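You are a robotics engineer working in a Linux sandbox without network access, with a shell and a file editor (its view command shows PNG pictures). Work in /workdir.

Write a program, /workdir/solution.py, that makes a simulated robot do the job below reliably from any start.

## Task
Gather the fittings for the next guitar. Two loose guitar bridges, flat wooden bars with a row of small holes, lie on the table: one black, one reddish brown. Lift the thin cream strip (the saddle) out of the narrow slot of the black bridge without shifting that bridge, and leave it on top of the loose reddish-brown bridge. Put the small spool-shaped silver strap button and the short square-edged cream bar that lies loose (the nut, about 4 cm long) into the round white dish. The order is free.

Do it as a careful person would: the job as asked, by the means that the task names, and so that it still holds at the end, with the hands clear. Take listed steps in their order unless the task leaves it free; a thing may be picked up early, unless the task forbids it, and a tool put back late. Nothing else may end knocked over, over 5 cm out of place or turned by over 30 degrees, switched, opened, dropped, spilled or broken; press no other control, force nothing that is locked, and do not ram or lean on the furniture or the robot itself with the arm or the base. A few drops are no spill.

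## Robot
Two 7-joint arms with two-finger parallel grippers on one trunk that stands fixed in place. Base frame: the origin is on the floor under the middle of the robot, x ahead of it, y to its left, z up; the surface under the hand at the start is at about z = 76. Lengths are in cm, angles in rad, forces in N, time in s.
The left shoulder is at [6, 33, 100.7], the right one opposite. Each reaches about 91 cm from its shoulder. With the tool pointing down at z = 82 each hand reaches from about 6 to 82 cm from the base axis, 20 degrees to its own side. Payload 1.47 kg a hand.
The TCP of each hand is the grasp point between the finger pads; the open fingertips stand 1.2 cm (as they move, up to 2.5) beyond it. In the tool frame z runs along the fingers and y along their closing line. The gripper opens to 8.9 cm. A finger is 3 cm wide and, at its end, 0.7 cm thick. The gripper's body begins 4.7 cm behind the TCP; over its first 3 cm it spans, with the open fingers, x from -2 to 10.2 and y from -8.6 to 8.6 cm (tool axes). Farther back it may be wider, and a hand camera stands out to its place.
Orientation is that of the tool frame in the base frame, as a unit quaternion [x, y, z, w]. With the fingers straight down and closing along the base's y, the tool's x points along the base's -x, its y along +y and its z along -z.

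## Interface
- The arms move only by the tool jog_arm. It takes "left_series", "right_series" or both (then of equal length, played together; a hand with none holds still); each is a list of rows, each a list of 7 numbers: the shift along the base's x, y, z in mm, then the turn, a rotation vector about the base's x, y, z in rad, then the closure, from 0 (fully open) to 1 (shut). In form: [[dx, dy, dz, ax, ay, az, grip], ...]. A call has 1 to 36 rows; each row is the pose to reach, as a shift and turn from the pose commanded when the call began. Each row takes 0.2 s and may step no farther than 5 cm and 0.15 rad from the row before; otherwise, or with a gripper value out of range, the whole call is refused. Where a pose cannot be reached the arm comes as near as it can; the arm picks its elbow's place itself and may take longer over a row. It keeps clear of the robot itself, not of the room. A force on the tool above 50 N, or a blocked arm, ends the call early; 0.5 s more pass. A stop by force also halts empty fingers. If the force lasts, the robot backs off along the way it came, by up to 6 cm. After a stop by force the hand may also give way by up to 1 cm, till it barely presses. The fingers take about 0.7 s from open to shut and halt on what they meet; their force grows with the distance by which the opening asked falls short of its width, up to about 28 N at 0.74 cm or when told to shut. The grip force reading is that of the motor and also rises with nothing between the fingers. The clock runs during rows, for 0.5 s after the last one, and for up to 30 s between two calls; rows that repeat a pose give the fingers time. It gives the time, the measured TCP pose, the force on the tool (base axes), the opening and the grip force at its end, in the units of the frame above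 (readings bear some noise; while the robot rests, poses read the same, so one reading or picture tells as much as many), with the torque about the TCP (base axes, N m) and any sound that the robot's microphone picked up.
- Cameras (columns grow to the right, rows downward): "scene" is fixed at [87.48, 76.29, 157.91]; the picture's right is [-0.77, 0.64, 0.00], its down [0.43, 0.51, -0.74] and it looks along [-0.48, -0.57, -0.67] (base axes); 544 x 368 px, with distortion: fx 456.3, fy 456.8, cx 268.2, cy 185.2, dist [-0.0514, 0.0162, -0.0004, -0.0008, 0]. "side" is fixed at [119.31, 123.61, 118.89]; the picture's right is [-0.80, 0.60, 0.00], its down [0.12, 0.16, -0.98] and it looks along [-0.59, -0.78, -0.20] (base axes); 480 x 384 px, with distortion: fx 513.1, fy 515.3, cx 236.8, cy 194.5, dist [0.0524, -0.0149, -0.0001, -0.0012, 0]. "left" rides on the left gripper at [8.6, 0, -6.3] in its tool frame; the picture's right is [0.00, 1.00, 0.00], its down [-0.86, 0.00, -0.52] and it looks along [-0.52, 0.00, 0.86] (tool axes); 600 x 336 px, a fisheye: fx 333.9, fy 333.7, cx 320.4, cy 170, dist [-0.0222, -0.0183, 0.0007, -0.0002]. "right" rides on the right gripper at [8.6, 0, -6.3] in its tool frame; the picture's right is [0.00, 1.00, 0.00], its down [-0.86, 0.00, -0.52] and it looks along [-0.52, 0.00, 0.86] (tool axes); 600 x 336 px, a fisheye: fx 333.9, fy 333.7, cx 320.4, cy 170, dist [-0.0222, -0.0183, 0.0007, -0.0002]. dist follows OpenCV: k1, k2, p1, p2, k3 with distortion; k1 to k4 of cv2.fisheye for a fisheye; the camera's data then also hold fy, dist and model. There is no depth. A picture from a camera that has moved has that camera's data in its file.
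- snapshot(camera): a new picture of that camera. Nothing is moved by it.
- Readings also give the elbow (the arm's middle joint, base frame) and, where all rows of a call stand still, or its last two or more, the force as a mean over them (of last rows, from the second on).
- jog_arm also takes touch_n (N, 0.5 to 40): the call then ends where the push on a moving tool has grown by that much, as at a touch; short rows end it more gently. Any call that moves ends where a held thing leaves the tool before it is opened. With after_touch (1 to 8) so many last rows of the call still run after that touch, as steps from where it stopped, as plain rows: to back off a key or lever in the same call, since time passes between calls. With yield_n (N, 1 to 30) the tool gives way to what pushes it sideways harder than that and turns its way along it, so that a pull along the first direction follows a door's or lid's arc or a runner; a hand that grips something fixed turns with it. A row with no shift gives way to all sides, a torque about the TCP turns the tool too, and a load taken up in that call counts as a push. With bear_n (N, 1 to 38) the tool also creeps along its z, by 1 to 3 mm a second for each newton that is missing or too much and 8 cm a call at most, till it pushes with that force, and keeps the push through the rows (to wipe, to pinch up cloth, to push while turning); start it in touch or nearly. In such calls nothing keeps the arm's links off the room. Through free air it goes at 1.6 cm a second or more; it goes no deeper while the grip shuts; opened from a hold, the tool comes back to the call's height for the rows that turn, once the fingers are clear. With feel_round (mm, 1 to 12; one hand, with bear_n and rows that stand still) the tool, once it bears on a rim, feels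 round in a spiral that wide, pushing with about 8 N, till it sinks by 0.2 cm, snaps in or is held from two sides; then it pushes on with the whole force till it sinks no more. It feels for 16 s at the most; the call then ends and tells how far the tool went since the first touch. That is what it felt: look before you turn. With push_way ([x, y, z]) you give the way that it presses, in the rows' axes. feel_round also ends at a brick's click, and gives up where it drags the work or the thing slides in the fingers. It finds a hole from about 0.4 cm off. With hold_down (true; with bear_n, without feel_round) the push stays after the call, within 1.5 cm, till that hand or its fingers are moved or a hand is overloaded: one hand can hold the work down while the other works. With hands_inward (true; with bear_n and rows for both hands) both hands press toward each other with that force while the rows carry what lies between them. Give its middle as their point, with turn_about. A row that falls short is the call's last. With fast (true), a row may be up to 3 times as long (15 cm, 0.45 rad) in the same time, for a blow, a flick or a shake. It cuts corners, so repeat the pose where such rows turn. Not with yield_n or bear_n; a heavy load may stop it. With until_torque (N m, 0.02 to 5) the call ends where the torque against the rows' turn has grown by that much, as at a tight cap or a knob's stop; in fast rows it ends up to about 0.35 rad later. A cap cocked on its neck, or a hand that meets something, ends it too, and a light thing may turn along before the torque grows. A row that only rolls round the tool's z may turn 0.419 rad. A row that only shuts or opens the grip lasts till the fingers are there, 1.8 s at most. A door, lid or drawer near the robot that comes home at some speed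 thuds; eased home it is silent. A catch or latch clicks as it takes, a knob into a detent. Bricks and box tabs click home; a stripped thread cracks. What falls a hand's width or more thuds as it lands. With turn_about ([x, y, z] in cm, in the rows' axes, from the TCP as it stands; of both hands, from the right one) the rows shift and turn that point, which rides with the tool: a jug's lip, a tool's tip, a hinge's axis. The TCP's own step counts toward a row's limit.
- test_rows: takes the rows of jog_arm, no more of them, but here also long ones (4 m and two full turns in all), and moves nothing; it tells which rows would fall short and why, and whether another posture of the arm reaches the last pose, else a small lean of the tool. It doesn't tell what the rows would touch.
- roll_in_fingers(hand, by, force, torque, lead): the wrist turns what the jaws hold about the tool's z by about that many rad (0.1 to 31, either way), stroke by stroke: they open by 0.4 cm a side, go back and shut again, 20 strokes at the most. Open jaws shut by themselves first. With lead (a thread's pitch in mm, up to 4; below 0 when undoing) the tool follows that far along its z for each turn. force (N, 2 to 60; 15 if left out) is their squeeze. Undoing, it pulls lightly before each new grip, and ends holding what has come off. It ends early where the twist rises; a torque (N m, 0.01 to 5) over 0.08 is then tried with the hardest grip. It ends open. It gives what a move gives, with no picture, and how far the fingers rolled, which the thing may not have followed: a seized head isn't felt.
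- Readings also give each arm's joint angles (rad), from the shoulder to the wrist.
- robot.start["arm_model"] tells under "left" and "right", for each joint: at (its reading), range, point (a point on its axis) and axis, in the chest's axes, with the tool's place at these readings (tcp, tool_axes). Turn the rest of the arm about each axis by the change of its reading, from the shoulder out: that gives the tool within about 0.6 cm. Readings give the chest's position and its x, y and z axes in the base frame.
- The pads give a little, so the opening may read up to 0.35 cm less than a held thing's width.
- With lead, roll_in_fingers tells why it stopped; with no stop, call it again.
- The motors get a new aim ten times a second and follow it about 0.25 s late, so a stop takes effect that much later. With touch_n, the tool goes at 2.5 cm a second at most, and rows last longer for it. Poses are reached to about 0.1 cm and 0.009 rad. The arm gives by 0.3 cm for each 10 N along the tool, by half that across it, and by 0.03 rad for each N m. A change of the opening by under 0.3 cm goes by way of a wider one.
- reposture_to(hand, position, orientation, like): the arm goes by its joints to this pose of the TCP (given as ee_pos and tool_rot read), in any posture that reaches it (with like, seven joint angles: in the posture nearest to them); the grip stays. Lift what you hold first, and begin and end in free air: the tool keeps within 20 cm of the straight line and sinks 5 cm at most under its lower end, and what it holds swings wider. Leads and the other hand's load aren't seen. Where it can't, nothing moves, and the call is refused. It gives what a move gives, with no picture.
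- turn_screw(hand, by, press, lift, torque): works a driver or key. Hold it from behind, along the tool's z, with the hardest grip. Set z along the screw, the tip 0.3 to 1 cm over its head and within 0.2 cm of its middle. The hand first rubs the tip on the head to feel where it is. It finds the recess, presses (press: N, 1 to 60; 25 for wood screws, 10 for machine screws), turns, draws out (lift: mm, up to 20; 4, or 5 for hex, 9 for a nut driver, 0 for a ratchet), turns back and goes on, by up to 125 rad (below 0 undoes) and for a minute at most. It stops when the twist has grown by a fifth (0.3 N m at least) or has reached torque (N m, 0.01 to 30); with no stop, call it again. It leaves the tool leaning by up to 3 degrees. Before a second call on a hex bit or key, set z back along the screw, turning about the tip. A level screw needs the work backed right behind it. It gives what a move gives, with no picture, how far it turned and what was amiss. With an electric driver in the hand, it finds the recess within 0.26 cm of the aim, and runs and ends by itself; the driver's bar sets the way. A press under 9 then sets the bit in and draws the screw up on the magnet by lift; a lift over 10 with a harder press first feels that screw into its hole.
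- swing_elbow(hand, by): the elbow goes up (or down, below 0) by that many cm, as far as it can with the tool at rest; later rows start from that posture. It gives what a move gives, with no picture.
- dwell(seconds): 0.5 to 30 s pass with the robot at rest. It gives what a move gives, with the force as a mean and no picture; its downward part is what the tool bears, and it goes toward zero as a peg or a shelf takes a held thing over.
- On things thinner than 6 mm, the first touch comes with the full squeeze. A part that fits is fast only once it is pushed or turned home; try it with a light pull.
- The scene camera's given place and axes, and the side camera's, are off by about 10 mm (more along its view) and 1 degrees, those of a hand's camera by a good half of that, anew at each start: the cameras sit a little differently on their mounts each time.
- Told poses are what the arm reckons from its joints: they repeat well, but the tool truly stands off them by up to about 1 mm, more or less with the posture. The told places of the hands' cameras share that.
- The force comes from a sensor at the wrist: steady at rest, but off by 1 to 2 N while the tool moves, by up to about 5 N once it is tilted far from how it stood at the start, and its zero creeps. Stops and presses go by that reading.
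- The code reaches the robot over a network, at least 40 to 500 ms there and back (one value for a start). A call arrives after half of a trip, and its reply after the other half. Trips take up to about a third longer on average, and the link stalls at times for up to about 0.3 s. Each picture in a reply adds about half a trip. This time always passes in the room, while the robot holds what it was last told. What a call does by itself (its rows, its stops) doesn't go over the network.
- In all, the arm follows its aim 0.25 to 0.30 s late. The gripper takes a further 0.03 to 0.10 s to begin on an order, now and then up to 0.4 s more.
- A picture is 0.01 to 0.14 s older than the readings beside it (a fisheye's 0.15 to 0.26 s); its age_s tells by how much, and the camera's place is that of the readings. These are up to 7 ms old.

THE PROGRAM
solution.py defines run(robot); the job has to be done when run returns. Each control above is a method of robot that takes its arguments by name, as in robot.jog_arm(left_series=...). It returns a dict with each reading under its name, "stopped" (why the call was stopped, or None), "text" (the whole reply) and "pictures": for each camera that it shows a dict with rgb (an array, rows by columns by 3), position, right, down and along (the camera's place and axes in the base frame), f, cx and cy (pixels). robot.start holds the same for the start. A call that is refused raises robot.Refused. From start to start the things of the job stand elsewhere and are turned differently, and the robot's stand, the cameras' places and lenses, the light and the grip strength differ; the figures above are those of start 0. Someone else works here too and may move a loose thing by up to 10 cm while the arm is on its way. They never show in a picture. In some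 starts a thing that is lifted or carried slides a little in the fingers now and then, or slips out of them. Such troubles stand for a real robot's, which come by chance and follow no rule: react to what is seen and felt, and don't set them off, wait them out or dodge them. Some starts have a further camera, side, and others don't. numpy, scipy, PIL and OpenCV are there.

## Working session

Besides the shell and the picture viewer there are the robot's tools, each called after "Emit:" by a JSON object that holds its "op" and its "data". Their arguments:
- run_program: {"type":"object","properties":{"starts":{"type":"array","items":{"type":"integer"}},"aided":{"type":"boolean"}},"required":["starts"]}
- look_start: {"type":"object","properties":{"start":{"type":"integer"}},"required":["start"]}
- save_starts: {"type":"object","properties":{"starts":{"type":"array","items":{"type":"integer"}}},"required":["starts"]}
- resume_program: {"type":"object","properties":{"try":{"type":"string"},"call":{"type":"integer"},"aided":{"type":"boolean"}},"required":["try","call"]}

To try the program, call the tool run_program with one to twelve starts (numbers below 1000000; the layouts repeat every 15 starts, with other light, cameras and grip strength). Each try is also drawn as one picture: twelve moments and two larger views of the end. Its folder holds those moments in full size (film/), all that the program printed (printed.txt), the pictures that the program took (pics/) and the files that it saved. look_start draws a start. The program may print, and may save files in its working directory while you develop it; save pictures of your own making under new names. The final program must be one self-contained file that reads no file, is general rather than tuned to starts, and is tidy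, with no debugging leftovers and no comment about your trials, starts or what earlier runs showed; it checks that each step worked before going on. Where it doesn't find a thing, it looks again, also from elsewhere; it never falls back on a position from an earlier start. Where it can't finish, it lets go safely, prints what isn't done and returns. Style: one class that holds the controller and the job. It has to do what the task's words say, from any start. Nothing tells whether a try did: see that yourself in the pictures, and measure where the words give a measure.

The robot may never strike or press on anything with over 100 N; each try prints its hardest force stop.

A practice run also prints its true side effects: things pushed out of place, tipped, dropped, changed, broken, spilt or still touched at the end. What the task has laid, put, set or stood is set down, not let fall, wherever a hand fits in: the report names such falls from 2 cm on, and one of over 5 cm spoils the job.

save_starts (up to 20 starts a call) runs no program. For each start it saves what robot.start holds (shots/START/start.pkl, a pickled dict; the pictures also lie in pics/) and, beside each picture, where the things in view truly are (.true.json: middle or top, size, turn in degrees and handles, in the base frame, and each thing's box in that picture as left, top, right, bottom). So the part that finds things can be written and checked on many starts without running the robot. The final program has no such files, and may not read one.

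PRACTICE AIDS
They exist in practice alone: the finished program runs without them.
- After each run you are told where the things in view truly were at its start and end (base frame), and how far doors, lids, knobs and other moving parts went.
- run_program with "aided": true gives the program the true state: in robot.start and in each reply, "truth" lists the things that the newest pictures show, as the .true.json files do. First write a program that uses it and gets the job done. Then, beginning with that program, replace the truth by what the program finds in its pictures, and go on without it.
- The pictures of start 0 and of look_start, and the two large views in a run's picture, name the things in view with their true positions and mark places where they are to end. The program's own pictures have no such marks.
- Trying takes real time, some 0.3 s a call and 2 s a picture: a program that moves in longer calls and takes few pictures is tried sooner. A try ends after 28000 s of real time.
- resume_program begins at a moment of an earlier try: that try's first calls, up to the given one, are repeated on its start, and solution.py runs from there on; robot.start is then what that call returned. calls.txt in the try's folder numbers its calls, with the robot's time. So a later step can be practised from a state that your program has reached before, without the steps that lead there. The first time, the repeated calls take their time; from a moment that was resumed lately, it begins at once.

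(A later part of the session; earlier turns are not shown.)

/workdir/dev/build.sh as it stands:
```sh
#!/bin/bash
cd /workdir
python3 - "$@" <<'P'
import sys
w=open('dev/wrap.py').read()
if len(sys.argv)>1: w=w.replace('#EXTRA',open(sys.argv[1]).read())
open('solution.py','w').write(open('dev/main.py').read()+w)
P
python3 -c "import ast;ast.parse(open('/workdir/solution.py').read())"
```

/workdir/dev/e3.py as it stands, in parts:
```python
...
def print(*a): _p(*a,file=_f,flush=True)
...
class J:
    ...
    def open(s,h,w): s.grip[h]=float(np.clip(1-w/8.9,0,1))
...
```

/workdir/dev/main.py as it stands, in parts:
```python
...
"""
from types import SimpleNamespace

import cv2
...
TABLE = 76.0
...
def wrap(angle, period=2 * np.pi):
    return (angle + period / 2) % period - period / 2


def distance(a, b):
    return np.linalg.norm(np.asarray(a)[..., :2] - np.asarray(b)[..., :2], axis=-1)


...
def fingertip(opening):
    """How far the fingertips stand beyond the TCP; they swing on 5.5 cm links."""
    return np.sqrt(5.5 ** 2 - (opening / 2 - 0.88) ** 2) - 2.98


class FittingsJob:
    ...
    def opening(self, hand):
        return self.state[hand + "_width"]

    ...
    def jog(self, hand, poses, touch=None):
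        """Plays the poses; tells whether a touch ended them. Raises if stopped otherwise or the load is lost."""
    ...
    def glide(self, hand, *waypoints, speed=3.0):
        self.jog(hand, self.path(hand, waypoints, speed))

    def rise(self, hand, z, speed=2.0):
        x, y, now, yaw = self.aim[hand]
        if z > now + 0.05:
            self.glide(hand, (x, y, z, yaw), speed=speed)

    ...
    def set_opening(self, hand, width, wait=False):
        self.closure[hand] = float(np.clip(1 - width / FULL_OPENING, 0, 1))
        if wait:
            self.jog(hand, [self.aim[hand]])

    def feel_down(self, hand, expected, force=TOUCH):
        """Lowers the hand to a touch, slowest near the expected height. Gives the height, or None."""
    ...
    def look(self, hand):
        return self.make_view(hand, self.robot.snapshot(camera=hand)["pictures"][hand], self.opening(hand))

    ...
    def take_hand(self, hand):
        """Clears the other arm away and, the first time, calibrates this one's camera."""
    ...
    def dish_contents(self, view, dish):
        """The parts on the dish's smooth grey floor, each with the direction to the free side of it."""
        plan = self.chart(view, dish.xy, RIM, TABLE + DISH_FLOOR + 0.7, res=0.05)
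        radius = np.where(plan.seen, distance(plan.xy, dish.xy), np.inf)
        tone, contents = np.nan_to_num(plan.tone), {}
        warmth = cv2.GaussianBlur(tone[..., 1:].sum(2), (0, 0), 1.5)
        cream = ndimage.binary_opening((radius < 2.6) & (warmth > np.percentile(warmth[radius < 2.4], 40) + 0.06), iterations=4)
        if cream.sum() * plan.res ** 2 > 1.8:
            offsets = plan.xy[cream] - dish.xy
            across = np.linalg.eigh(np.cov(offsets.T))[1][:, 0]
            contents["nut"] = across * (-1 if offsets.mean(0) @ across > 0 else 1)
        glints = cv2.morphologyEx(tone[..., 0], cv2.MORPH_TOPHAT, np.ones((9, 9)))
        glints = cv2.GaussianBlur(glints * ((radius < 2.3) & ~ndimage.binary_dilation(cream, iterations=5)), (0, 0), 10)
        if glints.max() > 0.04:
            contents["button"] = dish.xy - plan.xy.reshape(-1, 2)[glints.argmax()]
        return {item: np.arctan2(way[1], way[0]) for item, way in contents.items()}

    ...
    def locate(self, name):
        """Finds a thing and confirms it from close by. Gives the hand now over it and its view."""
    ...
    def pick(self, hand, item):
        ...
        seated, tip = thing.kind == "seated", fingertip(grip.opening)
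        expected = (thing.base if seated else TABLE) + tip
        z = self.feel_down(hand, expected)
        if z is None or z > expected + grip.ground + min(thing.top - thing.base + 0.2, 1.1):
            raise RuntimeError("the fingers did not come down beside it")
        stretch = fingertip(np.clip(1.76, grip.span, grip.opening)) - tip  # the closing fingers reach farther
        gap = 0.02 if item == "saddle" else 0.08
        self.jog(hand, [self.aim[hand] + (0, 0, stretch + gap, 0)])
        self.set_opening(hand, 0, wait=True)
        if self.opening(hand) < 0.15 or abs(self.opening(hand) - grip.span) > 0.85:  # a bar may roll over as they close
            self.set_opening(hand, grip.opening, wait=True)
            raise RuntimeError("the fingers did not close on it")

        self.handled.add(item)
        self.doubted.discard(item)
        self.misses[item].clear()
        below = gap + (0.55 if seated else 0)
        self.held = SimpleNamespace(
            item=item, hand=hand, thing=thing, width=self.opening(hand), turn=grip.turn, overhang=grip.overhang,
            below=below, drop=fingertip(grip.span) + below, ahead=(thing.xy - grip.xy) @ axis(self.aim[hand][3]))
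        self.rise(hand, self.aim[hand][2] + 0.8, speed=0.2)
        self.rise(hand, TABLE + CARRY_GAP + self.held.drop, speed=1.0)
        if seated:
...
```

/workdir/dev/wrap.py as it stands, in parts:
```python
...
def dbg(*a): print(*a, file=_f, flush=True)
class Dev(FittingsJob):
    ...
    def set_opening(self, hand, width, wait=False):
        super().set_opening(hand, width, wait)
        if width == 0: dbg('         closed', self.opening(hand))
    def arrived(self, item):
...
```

View /tmp/m.png

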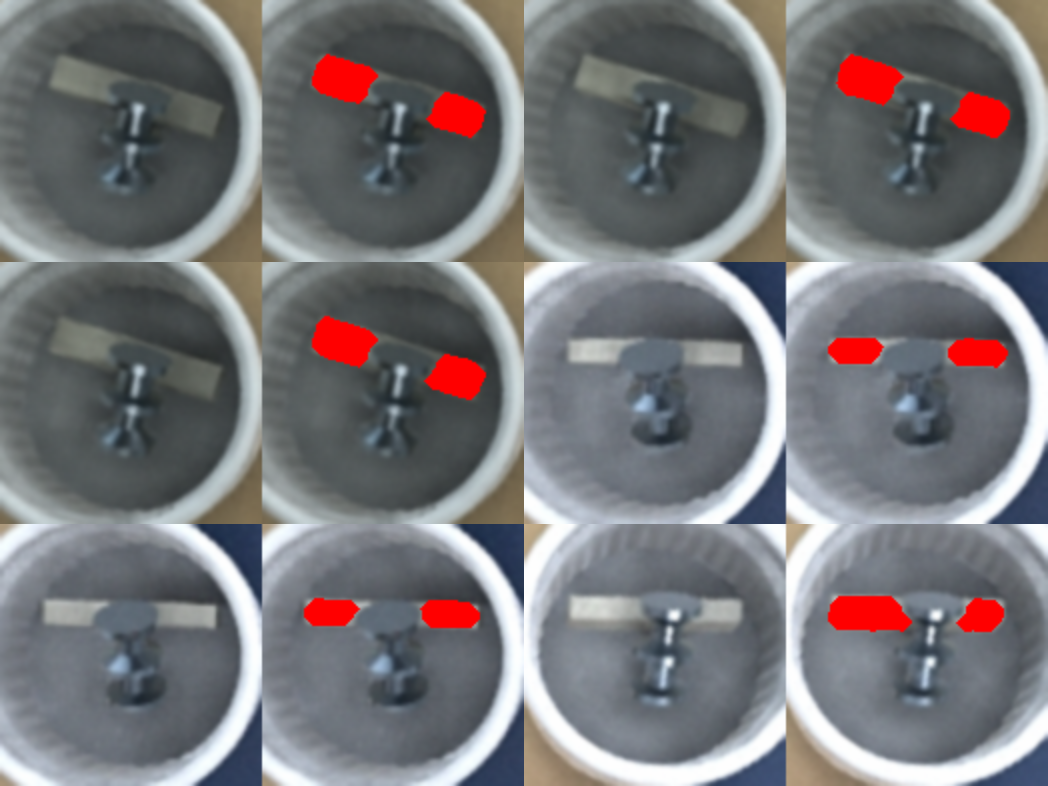

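```bash
cd /workdir && python3 - <<'P'
s=open('dev/main.py').read()
def rep(a,b):
    global s
    assert s.count(a)==1,(s.count(a),a)
    s=s.replace(a,b)
rep('plan.res ** 2 > 1.8:','plan.res ** 2 > 0.9:')
rep('from types import SimpleNamespace\n','from contextlib import suppress\nfrom types import SimpleNamespace\n')
rep('''        if wait:
            self.jog(hand, [self.aim[hand]])
''','''        if wait:
            with suppress(RuntimeError):  # the opening tells the outcome
                self.jog(hand, [self.aim[hand]])
''')
rep('''        self.set_opening(hand, 0, wait=True)
        if self.opening(hand) < 0.15 or''','''        self.set_opening(hand, grip.span - 1.6, wait=True)
        if self.opening(hand) < 0.15 or''')
rep('''            raise RuntimeError("the fingers did not close on it")

''','''            raise RuntimeError("the fingers did not close on it")
        self.set_opening(hand, 0)

''')
open('dev/main.py','w').write(s)
w=open('dev/wrap.py').read()
w=w.replace("if width == 0: dbg('         closed'","if wait and width < self.opening(hand) - 0.1 or width <= 0 and wait: dbg('         closed'")
open('dev/wrap.py','w').write(w)
P
cat > dev/x_flat.py <<'P'
class Dev(Dev):
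    def run(self):
        h='left'; self.take_hand(h)
        self.locate('saddle'); self.pick(h,'saddle')
        slot=self.known['ebony'].xy; spot=slot+(-5.5,-11.5)
        rng=np.random.default_rng(int(self.robot.start['pictures']['right']['f']*100))
        V=[(0.02,0),(-0.07,0),(0.02,0.55),(-0.07,0.55)]; k0=rng.integers(4); have=True
        for k in range(14):
            if have:
                self.held=None
                xy=spot+rng.uniform(-1.5,1.5,2)
                self.glide(h,np.r_[xy,82.5,self.aim[h][3]+wrap(-0.9-rng.uniform(0,0.8)-self.aim[h][3])],speed=1.5)
                self.set_opening(h,2.3,wait=True)
            self.glide(h,np.r_[self.aim[h][:2],90,self.aim[h][3]]); self.look(h)
            t=self.T['bone saddle']; c=np.array(t['centre']); a=np.radians(t['yaw'])
            if distance(c,spot)>9 or c[2]>76.7: dbg('GONE',c); break
            yaw=self.aim[h][3]+wrap(-1.3+wrap(a+1.3,np.pi)-self.aim[h][3])
            gap,width=V[(k+k0)%4]
            self.set_opening(h,2.3); self.glide(h,np.r_[c[:2],80.5,yaw])
            e=TABLE+fingertip(2.3); z=self.feel_down(h,e)
            if z is None or z>e+0.5:
                dbg('HIGH',z); self.rise(h,82.5); have=False; continue
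            self.jog(h,[self.aim[h]+(0,0,gap,0)])
            self.set_opening(h,width,wait=True); w1=self.opening(h)
            try:
                if w1>0.2 and (width==0 or w1>0.65):
                    self.rise(h,self.aim[h][2]+0.8,speed=0.2); self.set_opening(h,0,wait=True)
                else: self.set_opening(h,2.3,wait=True)
                self.rise(h,82.5)
            except RuntimeError as x: dbg(x)
            have=0.15<self.opening(h)<1.2
            dbg('RESULT',gap,width,'tilt',t['tilt'],'z',c[2],'off %.2f'%(z-e),'w1',w1,'w2',self.opening(h),have)
P
dev/build.sh dev/x_flat.py && echo ok
```

```text
ok
```

Emit:
{"op": "run_program", "data": {"starts": [32,42,33,47], "aided": true}}

```text
start 32: the program ran to its end; ended at 212 s after 162 calls; force stops 0; side effects: none; picture: runs/014_start32/film.png
truly, at the start (base frame, cm): bone saddle middle [69.2, 20.3, 77.1], turned -33.0 degrees; rosewood bridge middle [39.3, 8.5, 76.4], turned 166.0 degrees; strap button middle [40.9, -7.4, 76.7], turned 60.0 degrees; glue dish middle [33.5, -24.8, 77.7], turned -174.0 degrees; bone nut middle [48.0, -27.5, 76.3], turned -103.0 degrees; ebony bridge middle [68.9, 19.7, 76.7], turned -33.0 degrees; notebook cover middle [64.0, 62.9, 77.0], turned to -0.0 degrees (shut 0.0, open 170.0); black notebook middle [64.0, 62.9, 76.5], turned 8.0 degrees
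truly, at the end (base frame, cm): bone saddle middle [62.7, 9.6, 76.1], turned -58.0 degrees; rosewood bridge middle [39.3, 8.5, 76.4], turned 166.0 degrees; strap button middle [40.9, -7.4, 76.7], turned 60.0 degrees; glue dish middle [33.5, -24.8, 77.7], turned -174.0 degrees; bone nut middle [48.0, -27.5, 76.3], turned -103.0 degrees; ebony bridge middle [68.8, 19.7, 76.7], turned -33.0 degrees; paper note middle [65.2, 8.7, 76.3], its own corners [[64.1, 3.1, 76.0], [70.6, 7.0, 76.3], [66.2, 14.3, 76.3], [59.7, 10.4, 76.2]], 100% lying open; pebble middle [70.1, 9.7, 76.9], turned 52.0 degrees; bridge pin middle [74.0, 9.7, 76.6], turned 25.0 degrees; pebble middle [76.8, 11.9, 76.9], turned 0.0 degrees; bridge pin middle [79.9, 11.2, 76.6], turned 12.0 degrees; paper note middle [79.0, -2.0, 76.1], its own corners [[76.9, -8.2, 76.0], [85.3, -3.7, 76.1], [81.1, 4.2, 76.0], [72.7, -0.2, 76.1]], 100% lying open; paper note middle [88.4, -1.7, 76.1], its own corners [[90.0, -6.9, 76.0], [93.5, -0.2, 76.0], [86.8, 3.4, 76.0], [83.3, -3.3, 76.0]], 100% lying open; pebble middle [89.8, 0.6, 76.8], turned 10.0 degrees; moisture meter key middle [66.6, -70.4, 78.2], slid to -0.0 (shut 0.0, open 0.2); moisture meter middle [67.1, -68.5, 77.1], turned 75.0 degrees
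truly, parts that move: notebook cover turns from 0 (shut) to 170 (open) degrees: -0 at the start, -0 to -0 on the way, -0 at the end; moisture meter key slides from 0 (shut) to 2 (open) mm: -0 at the start, -0 to -0 on the way, -0 at the end

start 42: the program ran to its end; ended at 197 s after 140 calls; force stops 0; side effects: none; picture: runs/014_start42/film.png
truly, at the start (base frame, cm): bone saddle middle [69.2, 10.3, 77.1], turned -33.0 degrees; rosewood bridge middle [31.6, -6.6, 76.4], turned -76.0 degrees; strap button middle [46.6, -11.0, 76.7], turned -128.0 degrees; glue dish middle [54.4, -28.5, 77.7], turned -68.0 degrees; bone nut middle [34.4, -37.7, 76.3], turned -53.0 degrees; ebony bridge middle [68.9, 9.7, 76.7], turned -33.0 degrees; notebook cover middle [64.0, 52.9, 77.0], turned to -0.0 degrees (shut 0.0, open 170.0); black notebook middle [64.0, 52.9, 76.5], turned 8.0 degrees
truly, at the end (base frame, cm): bone saddle middle [63.6, 0.1, 76.1], turned -61.0 degrees; rosewood bridge middle [31.6, -6.6, 76.4], turned -76.0 degrees; strap button middle [46.6, -11.0, 76.7], turned -128.0 degrees; glue dish middle [54.4, -28.5, 77.7], turned -68.0 degrees; bone nut middle [34.4, -37.7, 76.3], turned -53.0 degrees; ebony bridge middle [68.9, 9.8, 76.9], turned -33.0 degrees; paper note middle [64.5, -1.1, 76.4], its own corners [[63.2, -6.7, 76.1], [69.9, -3.1, 76.5], [65.9, 4.4, 76.7], [59.2, 0.8, 76.2]], 100% lying open; pebble middle [70.1, -0.3, 77.2], turned 50.0 degrees; bridge pin middle [74.0, -0.3, 76.8], turned 25.0 degrees; pebble middle [76.8, 1.9, 77.1], turned 0.0 degrees; bridge pin middle [79.9, 1.2, 76.8], turned 12.0 degrees; paper note middle [79.0, -12.0, 76.1], its own corners [[76.9, -18.2, 76.0], [85.3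, -13.7, 76.1], [81.1, -5.8, 76.0], [72.7, -10.2, 76.1]], 100% lying open; paper note middle [88.4, -11.7, 76.1], its own corners [[90.0, -16.9, 76.0], [93.5, -10.2, 76.0], [86.8, -6.6, 76.0], [83.3, -13.3, 76.0]], 100% lying open; pebble middle [89.8, -9.4, 76.8], turned 10.0 degrees; glue brush middle [63.5, -59.0, 76.8], turned 92.0 degrees; moisture meter key middle [66.6, -80.4, 78.2], slid to -0.0 (shut 0.0, open 0.2)
truly, parts that move: notebook cover turns from 0 (shut) to 170 (open) degrees: -0 at the start, -0 to -0 on the way, -0 at the end; moisture meter key slides from 0 (shut) to 2 (open) mm: -0 at the start, -0 to -0 on the way, -0 at the end

start 33: the program ran to its end; ended at 177 s after 132 calls; force stops 0; side effects: none; picture: runs/014_start33/film.png
truly, at the start (base frame, cm): bone saddle middle [74.2, 15.3, 77.1], turned -33.0 degrees; rosewood bridge middle [50.6, 2.9, 76.4], turned 16.0 degrees; strap button middle [42.0, -29.0, 76.7], turned -100.0 degrees; glue dish middle [55.0, -27.3, 77.7], turned 33.0 degrees; bone nut middle [60.7, -18.8, 76.3], turned 59.0 degrees; ebony bridge middle [73.9, 14.7, 76.7], turned -33.0 degrees; notebook cover middle [69.0, 57.9, 77.0], turned to -0.0 degrees (shut 0.0, open 170.0); black notebook middle [69.0, 57.9, 76.5], turned 8.0 degrees
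truly, at the end (base frame, cm): bone saddle middle [72.5, 4.5, 76.4], turned -94.0 degrees; rosewood bridge middle [50.6, 2.9, 76.4], turned 16.0 degrees; strap button middle [42.0, -29.0, 76.7], turned -100.0 degrees; glue dish middle [55.0, -27.3, 77.7], turned 33.0 degrees; bone nut middle [60.7, -18.8, 76.3], turned 59.0 degrees; ebony bridge middle [73.9, 14.8, 76.7], turned -33.0 degrees; paper note middle [70.1, 3.3, 76.2], its own corners [[68.0, -2.0, 76.0], [75.1, 0.6, 76.2], [72.2, 8.6, 76.3], [65.1, 6.0, 76.1]], 100% lying open; pebble middle [75.6, 4.6, 76.9], turned 56.0 degrees; bridge pin middle [79.0, 4.7, 76.6], turned 25.0 degrees; pebble middle [81.8, 6.9, 76.9], turned 0.0 degrees; bridge pin middle [84.9, 6.2, 76.6], turned 12.0 degrees; paper note middle [84.0, -7.0, 76.1], its own corners [[81.9, -13.2, 76.0], [90.3, -8.7, 76.1], [86.1, -0.8, 76.0], [77.7, -5.2, 76.1]], 100% lying open; paper note middle [93.4, -6.7, 76.1], its own corners [[95.0, -11.9, 76.0], [98.5, -5.2, 76.0], [91.8, -1.6, 76.0], [88.3, -8.3, 76.0]], 100% lying open; pebble middle [94.8, -4.4, 76.8], turned 10.0 degrees; glue brush middle [68.5, -54.0, 76.8], turned 92.0 degrees; work mat middle [101.2, 23.8, 76.1], turned -4.0 degrees
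truly, parts that move: notebook cover turns from 0 (shut) to 170 (open) degrees: -0 at the start, -0 to -0 on the way, -0 at the end; moisture meter key slides from 0 (shut) to 2 (open) mm: -0 at the start, -0 to -0 on the way, -0 at the end

start 47: the program ran to its end; ended at 240 s after 136 calls; force stops 0; side effects: none; picture: runs/014_start47/film.png
truly, at the start (base frame, cm): bone saddle middle [69.2, 20.3, 77.1], turned -33.0 degrees; rosewood bridge middle [39.3, 8.5, 76.4], turned 166.0 degrees; strap button middle [40.9, -7.4, 76.7], turned 60.0 degrees; glue dish middle [33.5, -24.8, 77.7], turned -174.0 degrees; bone nut middle [48.0, -27.5, 76.3], turned -103.0 degrees; ebony bridge middle [68.9, 19.7, 76.7], turned -33.0 degrees; paper note middle [64.8, 8.3, 76.2], its own corners [[62.8, 2.9, 76.0], [69.9, 5.8, 76.1], [66.7, 13.6, 76.3], [59.6, 10.8, 76.0]], 100% lying open; pebble middle [70.1, 9.7, 76.9], turned 50.0 degrees; bridge pin middle [74.0, 9.7, 76.6], turned 25.0 degrees; pebble middle [76.8, 11.9, 76.9], turned 0.0 degrees
truly, at the end (base frame, cm): bone saddle middle [68.7, 10.3, 76.4], turned -78.0 degrees; rosewood bridge middle [39.3, 8.5, 76.4], turned 166.0 degrees; strap button middle [40.9, -7.4, 76.7], turned 60.0 degrees; glue dish middle [33.5, -24.8, 77.7], turned -174.0 degrees; bone nut middle [48.0, -27.5, 76.3], turned -103.0 degrees; ebony bridge middle [68.8, 19.7, 76.7], turned -33.0 degrees; pebble middle [71.3, 10.0, 76.9], turned 72.0 degrees; paper note middle [64.8, 8.3, 76.2], its own corners [[62.6, 3.1, 76.0], [69.8, 5.5, 76.2], [67.1, 13.5, 76.3], [59.9, 11.1, 76.0]], 100% lying open; bridge pin middle [74.0, 9.7, 76.6], turned 25.0 degrees; pebble middle [76.8, 11.9,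 76.9], turned 0.0 degrees; bridge pin middle [79.9, 11.2, 76.6], turned 12.0 degrees; paper note middle [79.0, -2.0, 76.1], its own corners [[76.9, -8.2, 76.0], [85.3, -3.7, 76.1], [81.1, 4.2, 76.0], [72.7, -0.2, 76.1]], 100% lying open; pebble middle [89.8, 0.6, 76.8], turned 10.0 degrees; paper note middle [88.4, -1.7, 76.1], its own corners [[90.0, -6.9, 76.0], [93.5, -0.2, 76.0], [86.8, 3.4, 76.0], [83.3, -3.3, 76.0]], 100% lying open; moisture meter key middle [66.6, -70.4, 78.2], slid to -0.0 (shut 0.0, open 0.2); moisture meter middle [67.1, -68.5, 77.1], turned 75.0 degrees
truly, parts that move: moisture meter key slides from 0 (shut) to 2 (open) mm: -0 at the start, -0 to -0 on the way, -0 at the end
```

```bash
cd /workdir && for d in runs/014_*; do echo $d; grep -h "RESULT\|HIGH\|GONE" $d/dev.txt; done
```

```text
runs/014_start32
RESULT 0.02 0 tilt 0 z 76.7 off 0.35 w1 0.28 w2 0.28 True
RESULT -0.07 0 tilt 3 z 76.7 off 0.33 w1 0.28 w2 0.28 True
RESULT 0.02 0.55 tilt 95 z 76.3 off 0.35 w1 0.6 w2 2.28 False
RESULT -0.07 0.55 tilt 95 z 76.2 off 0.34 w1 0.52 w2 2.28 False
RESULT 0.02 0 tilt 75 z 76.3 off 0.34 w1 0.0 w2 2.28 False
RESULT -0.07 0 tilt 81 z 76.2 off 0.34 w1 0.0 w2 2.28 False
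RESULT 0.02 0.55 tilt 90 z 76.1 off 0.34 w1 0.6 w2 2.28 False
RESULT -0.07 0.55 tilt 90 z 76.1 off 0.35 w1 0.36 w2 2.24 False
RESULT 0.02 0 tilt 90 z 76.1 off 0.37 w1 0.0 w2 2.28 False
RESULT -0.07 0 tilt 90 z 76.1 off 0.37 w1 0.0 w2 2.28 False
RESULT 0.02 0.55 tilt 90 z 76.1 off 0.34 w1 0.56 w2 2.24 False
RESULT -0.07 0.55 tilt 90 z 76.1 off 0.34 w1 0.56 w2 2.28 False
RESULT 0.02 0 tilt 90 z 76.1 off 0.36 w1 0.0 w2 2.28 False
RESULT -0.07 0 tilt 90 z 76.1 off 0.33 w1 0.0 w2 2.32 False
runs/014_start33
RESULT 0.02 0 tilt 91 z 76.4 off 0.36 w1 0.0 w2 2.27 False
RESULT -0.07 0 tilt 90 z 76.4 off 0.36 w1 0.0 w2 2.27 False
RESULT 0.02 0.55 tilt 89 z 76.4 off 0.35 w1 0.51 w2 2.3 False
RESULT -0.07 0.55 tilt 90 z 76.4 off 0.36 w1 0.45 w2 2.24 False
RESULT 0.02 0 tilt 90 z 76.4 off 0.38 w1 0.0 w2 2.27 False
HIGH 79.26
HIGH 79.24
HIGH 79.23
HIGH 79.2
HIGH 79.16
HIGH 79.15
HIGH 79.15
HIGH 79.1
RESULT -0.07 0 tilt 90 z 76.4 off 0.35 w1 0.0 w2 2.27 False
runs/014_start42
RESULT 0.02 0 tilt 0 z 76.7 off 0.33 w1 0.28 w2 0.28 True
RESULT -0.07 0 tilt 2 z 76.7 off 0.30 w1 0.28 w2 0.28 True
RESULT 0.02 0.55 tilt 93 z 76.2 off 0.30 w1 0.6 w2 2.28 False
RESULT -0.07 0.55 tilt 93 z 76.2 off 0.30 w1 0.56 w2 2.28 False
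RESULT 0.02 0 tilt 94 z 76.2 off 0.30 w1 0.0 w2 2.28 False
RESULT -0.07 0 tilt 94 z 76.2 off 0.29 w1 0.0 w2 2.28 False
RESULT 0.02 0.55 tilt 100 z 76.3 off 0.31 w1 0.88 w2 0.88 True
RESULT -0.07 0.55 tilt 92 z 76.4 off 0.30 w1 0.52 w2 2.32 False
HIGH 79.05
HIGH 79.05
HIGH 79.05
HIGH 79.05
HIGH 79.04
HIGH 79.05
runs/014_start47
RESULT 0.02 0 tilt 91 z 76.4 off 0.31 w1 0.0 w2 2.27 False
RESULT -0.07 0 tilt 90 z 76.4 off 0.30 w1 0.0 w2 2.27 False
RESULT 0.02 0.55 tilt 90 z 76.4 off 0.31 w1 0.51 w2 2.3 False
RESULT -0.07 0.55 tilt 90 z 76.4 off 0.29 w1 0.58 w2 2.27 False
RESULT 0.02 0 tilt 90 z 76.4 off 0.30 w1 0.0 w2 2.27 False
HIGH 79.42
RESULT 0.02 0.55 tilt 90 z 76.4 off 0.42 w1 0.61 w2 2.27 False
HIGH 79.86
HIGH 79.81
HIGH 79.75
RESULT 0.02 0.55 tilt 90 z 76.4 off 0.43 w1 0.51 w2 2.27 False
HIGH 79.83
RESULT 0.02 0 tilt 90 z 76.4 off 0.44 w1 0.0 w2 2.27 False
HIGH 79.94
```

```bash
cd /workdir && python3 -m pyflakes dev/main.py 2>&1 | head; python3 -m pycodestyle --version 2>&1 | head -1; awk 'length>120{print FILENAME":"NR": "length}' dev/main.py | wc -l; awk 'length>120{print NR": "$0}' dev/main.py; python3 - <<'P'
import ast,re
s=open('/workdir/dev/main.py').read(); t=ast.parse(s)
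names=[n.name for n in ast.walk(t) if isinstance(n,ast.FunctionDef)]+re.findall(r'\b[A-Z_]{3,}\b',s)
print([n for n in set(names) if len(re.findall(r'\b'+n+r'\b',s))<2])
print([a for a in set(re.findall(r'self\.(\w+)',s)) if len(re.findall(r'\b'+a+r'\b',s))<3])
P
```

```text
python3.13: No module named pyflakes
python3.13: No module named pycodestyle
16
148:         return {hand + "_series": [[10 * x, 10 * y, 10 * z, 0.0, 0.0, yaw, self.closure[hand]] for x, y, z, yaw in steps]}
209:         turned = [self.within_reach(hand, np.r_[p[:3], self.aim[hand][3] + wrap(p[3] - self.aim[hand][3]) + k * 2 * np.pi])
239:         self.state = self.robot.reposture_to(hand=hand, position=above[:3].tolist(), orientation=turn.as_quat().tolist(),
404:         seen = (cv2.remap(self.unhidden(view, margin), at, None, cv2.INTER_NEAREST) > 0) & (distance(xy, eye[0]) < 1.6 * height)
488:             u, v = self.pixels(view, self.eye_in_tool(view), (FINGER_FRONT, side * middle, fingertip(view.opening))).astype(int)
528:                 parts.append(np.repeat(self.finger_errors(views[0], fingers, fix) / [0.02, 0.04, 0.06] / slack, [100, 10, 40]))
560:         border = np.array([(t * (length / 2 - 0.3), s * width / 2, 0, s) for s in (-1, 1) for t in np.linspace(-1, 1, 10)]
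600:             shifts = [u[near][slope[near].argmax()] - side * length / 2 for side, near in windows if np.isfinite(slope[near]).all()]
635:         shifts = [(t, side * HOLE_ASIDE + s) for side in (-1, 1) for t in np.linspace(-0.4, 0.4, 9) for s in (-0.15, 0, 0.15)]
649:             inner, rim, outer = (self.sample(plan, white, centres[:, None] + r * ways) for r in (RIM - 0.5, RIM, RIM + 0.5))
671:         cream = ndimage.binary_opening((radius < 2.6) & (warmth > np.percentile(warmth[radius < 2.4], 40) + 0.06), iterations=4)
692:         body = np.vstack([t * along + r * round_it for t, r in ((-1, 0.6), (-0.5, 0.2), (0, 0.5), (0.5, 0.2), (1, 0.6))])
724:             score, xy, yaw, body, outline = best_fit(xy, 0.04, [None] if yaw is None else yaw + np.radians(np.arange(-12, 13, 2)))
758:                 if "dish" in self.known and distance(sight[sight[:, 2] < TABLE + DISH_HEIGHT], self.known["dish"].xy).min() < RIM + 0.3:
872:             cost += sum(2 * np.exp(-(distance(xy, miss) / 2) ** 2) * np.cos(yaw - miss[3]) ** 2 for miss in self.misses[item])
1013:         return self.held.hand if self.reaches(self.held.hand, xy) else min(HANDS, key=lambda h: distance(xy, self.shoulder[h]))
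['MORPH_TOPHAT', 'INTER_NEAREST', 'INTER_AREA', 'TM_CCOEFF_NORMED', '__init__', 'TCP', 'BORDER_REPLICATE']
['calibrate', 'spool_shape', 'find_dish', 'fit_edges', 'balance_colours', 'dish_contents', 'carry_route', 'matching_rays', 'check_load', 'deliver', 'finger_errors', 'reposture', 'make_view', 'hand_for_goal', 'arrived', 'map_bench', 'unhidden', 'finger_rays', 'look_closely', 'bar_guesses', 'free_spot', 'choose_grip', 'pick', 'line_up']
```

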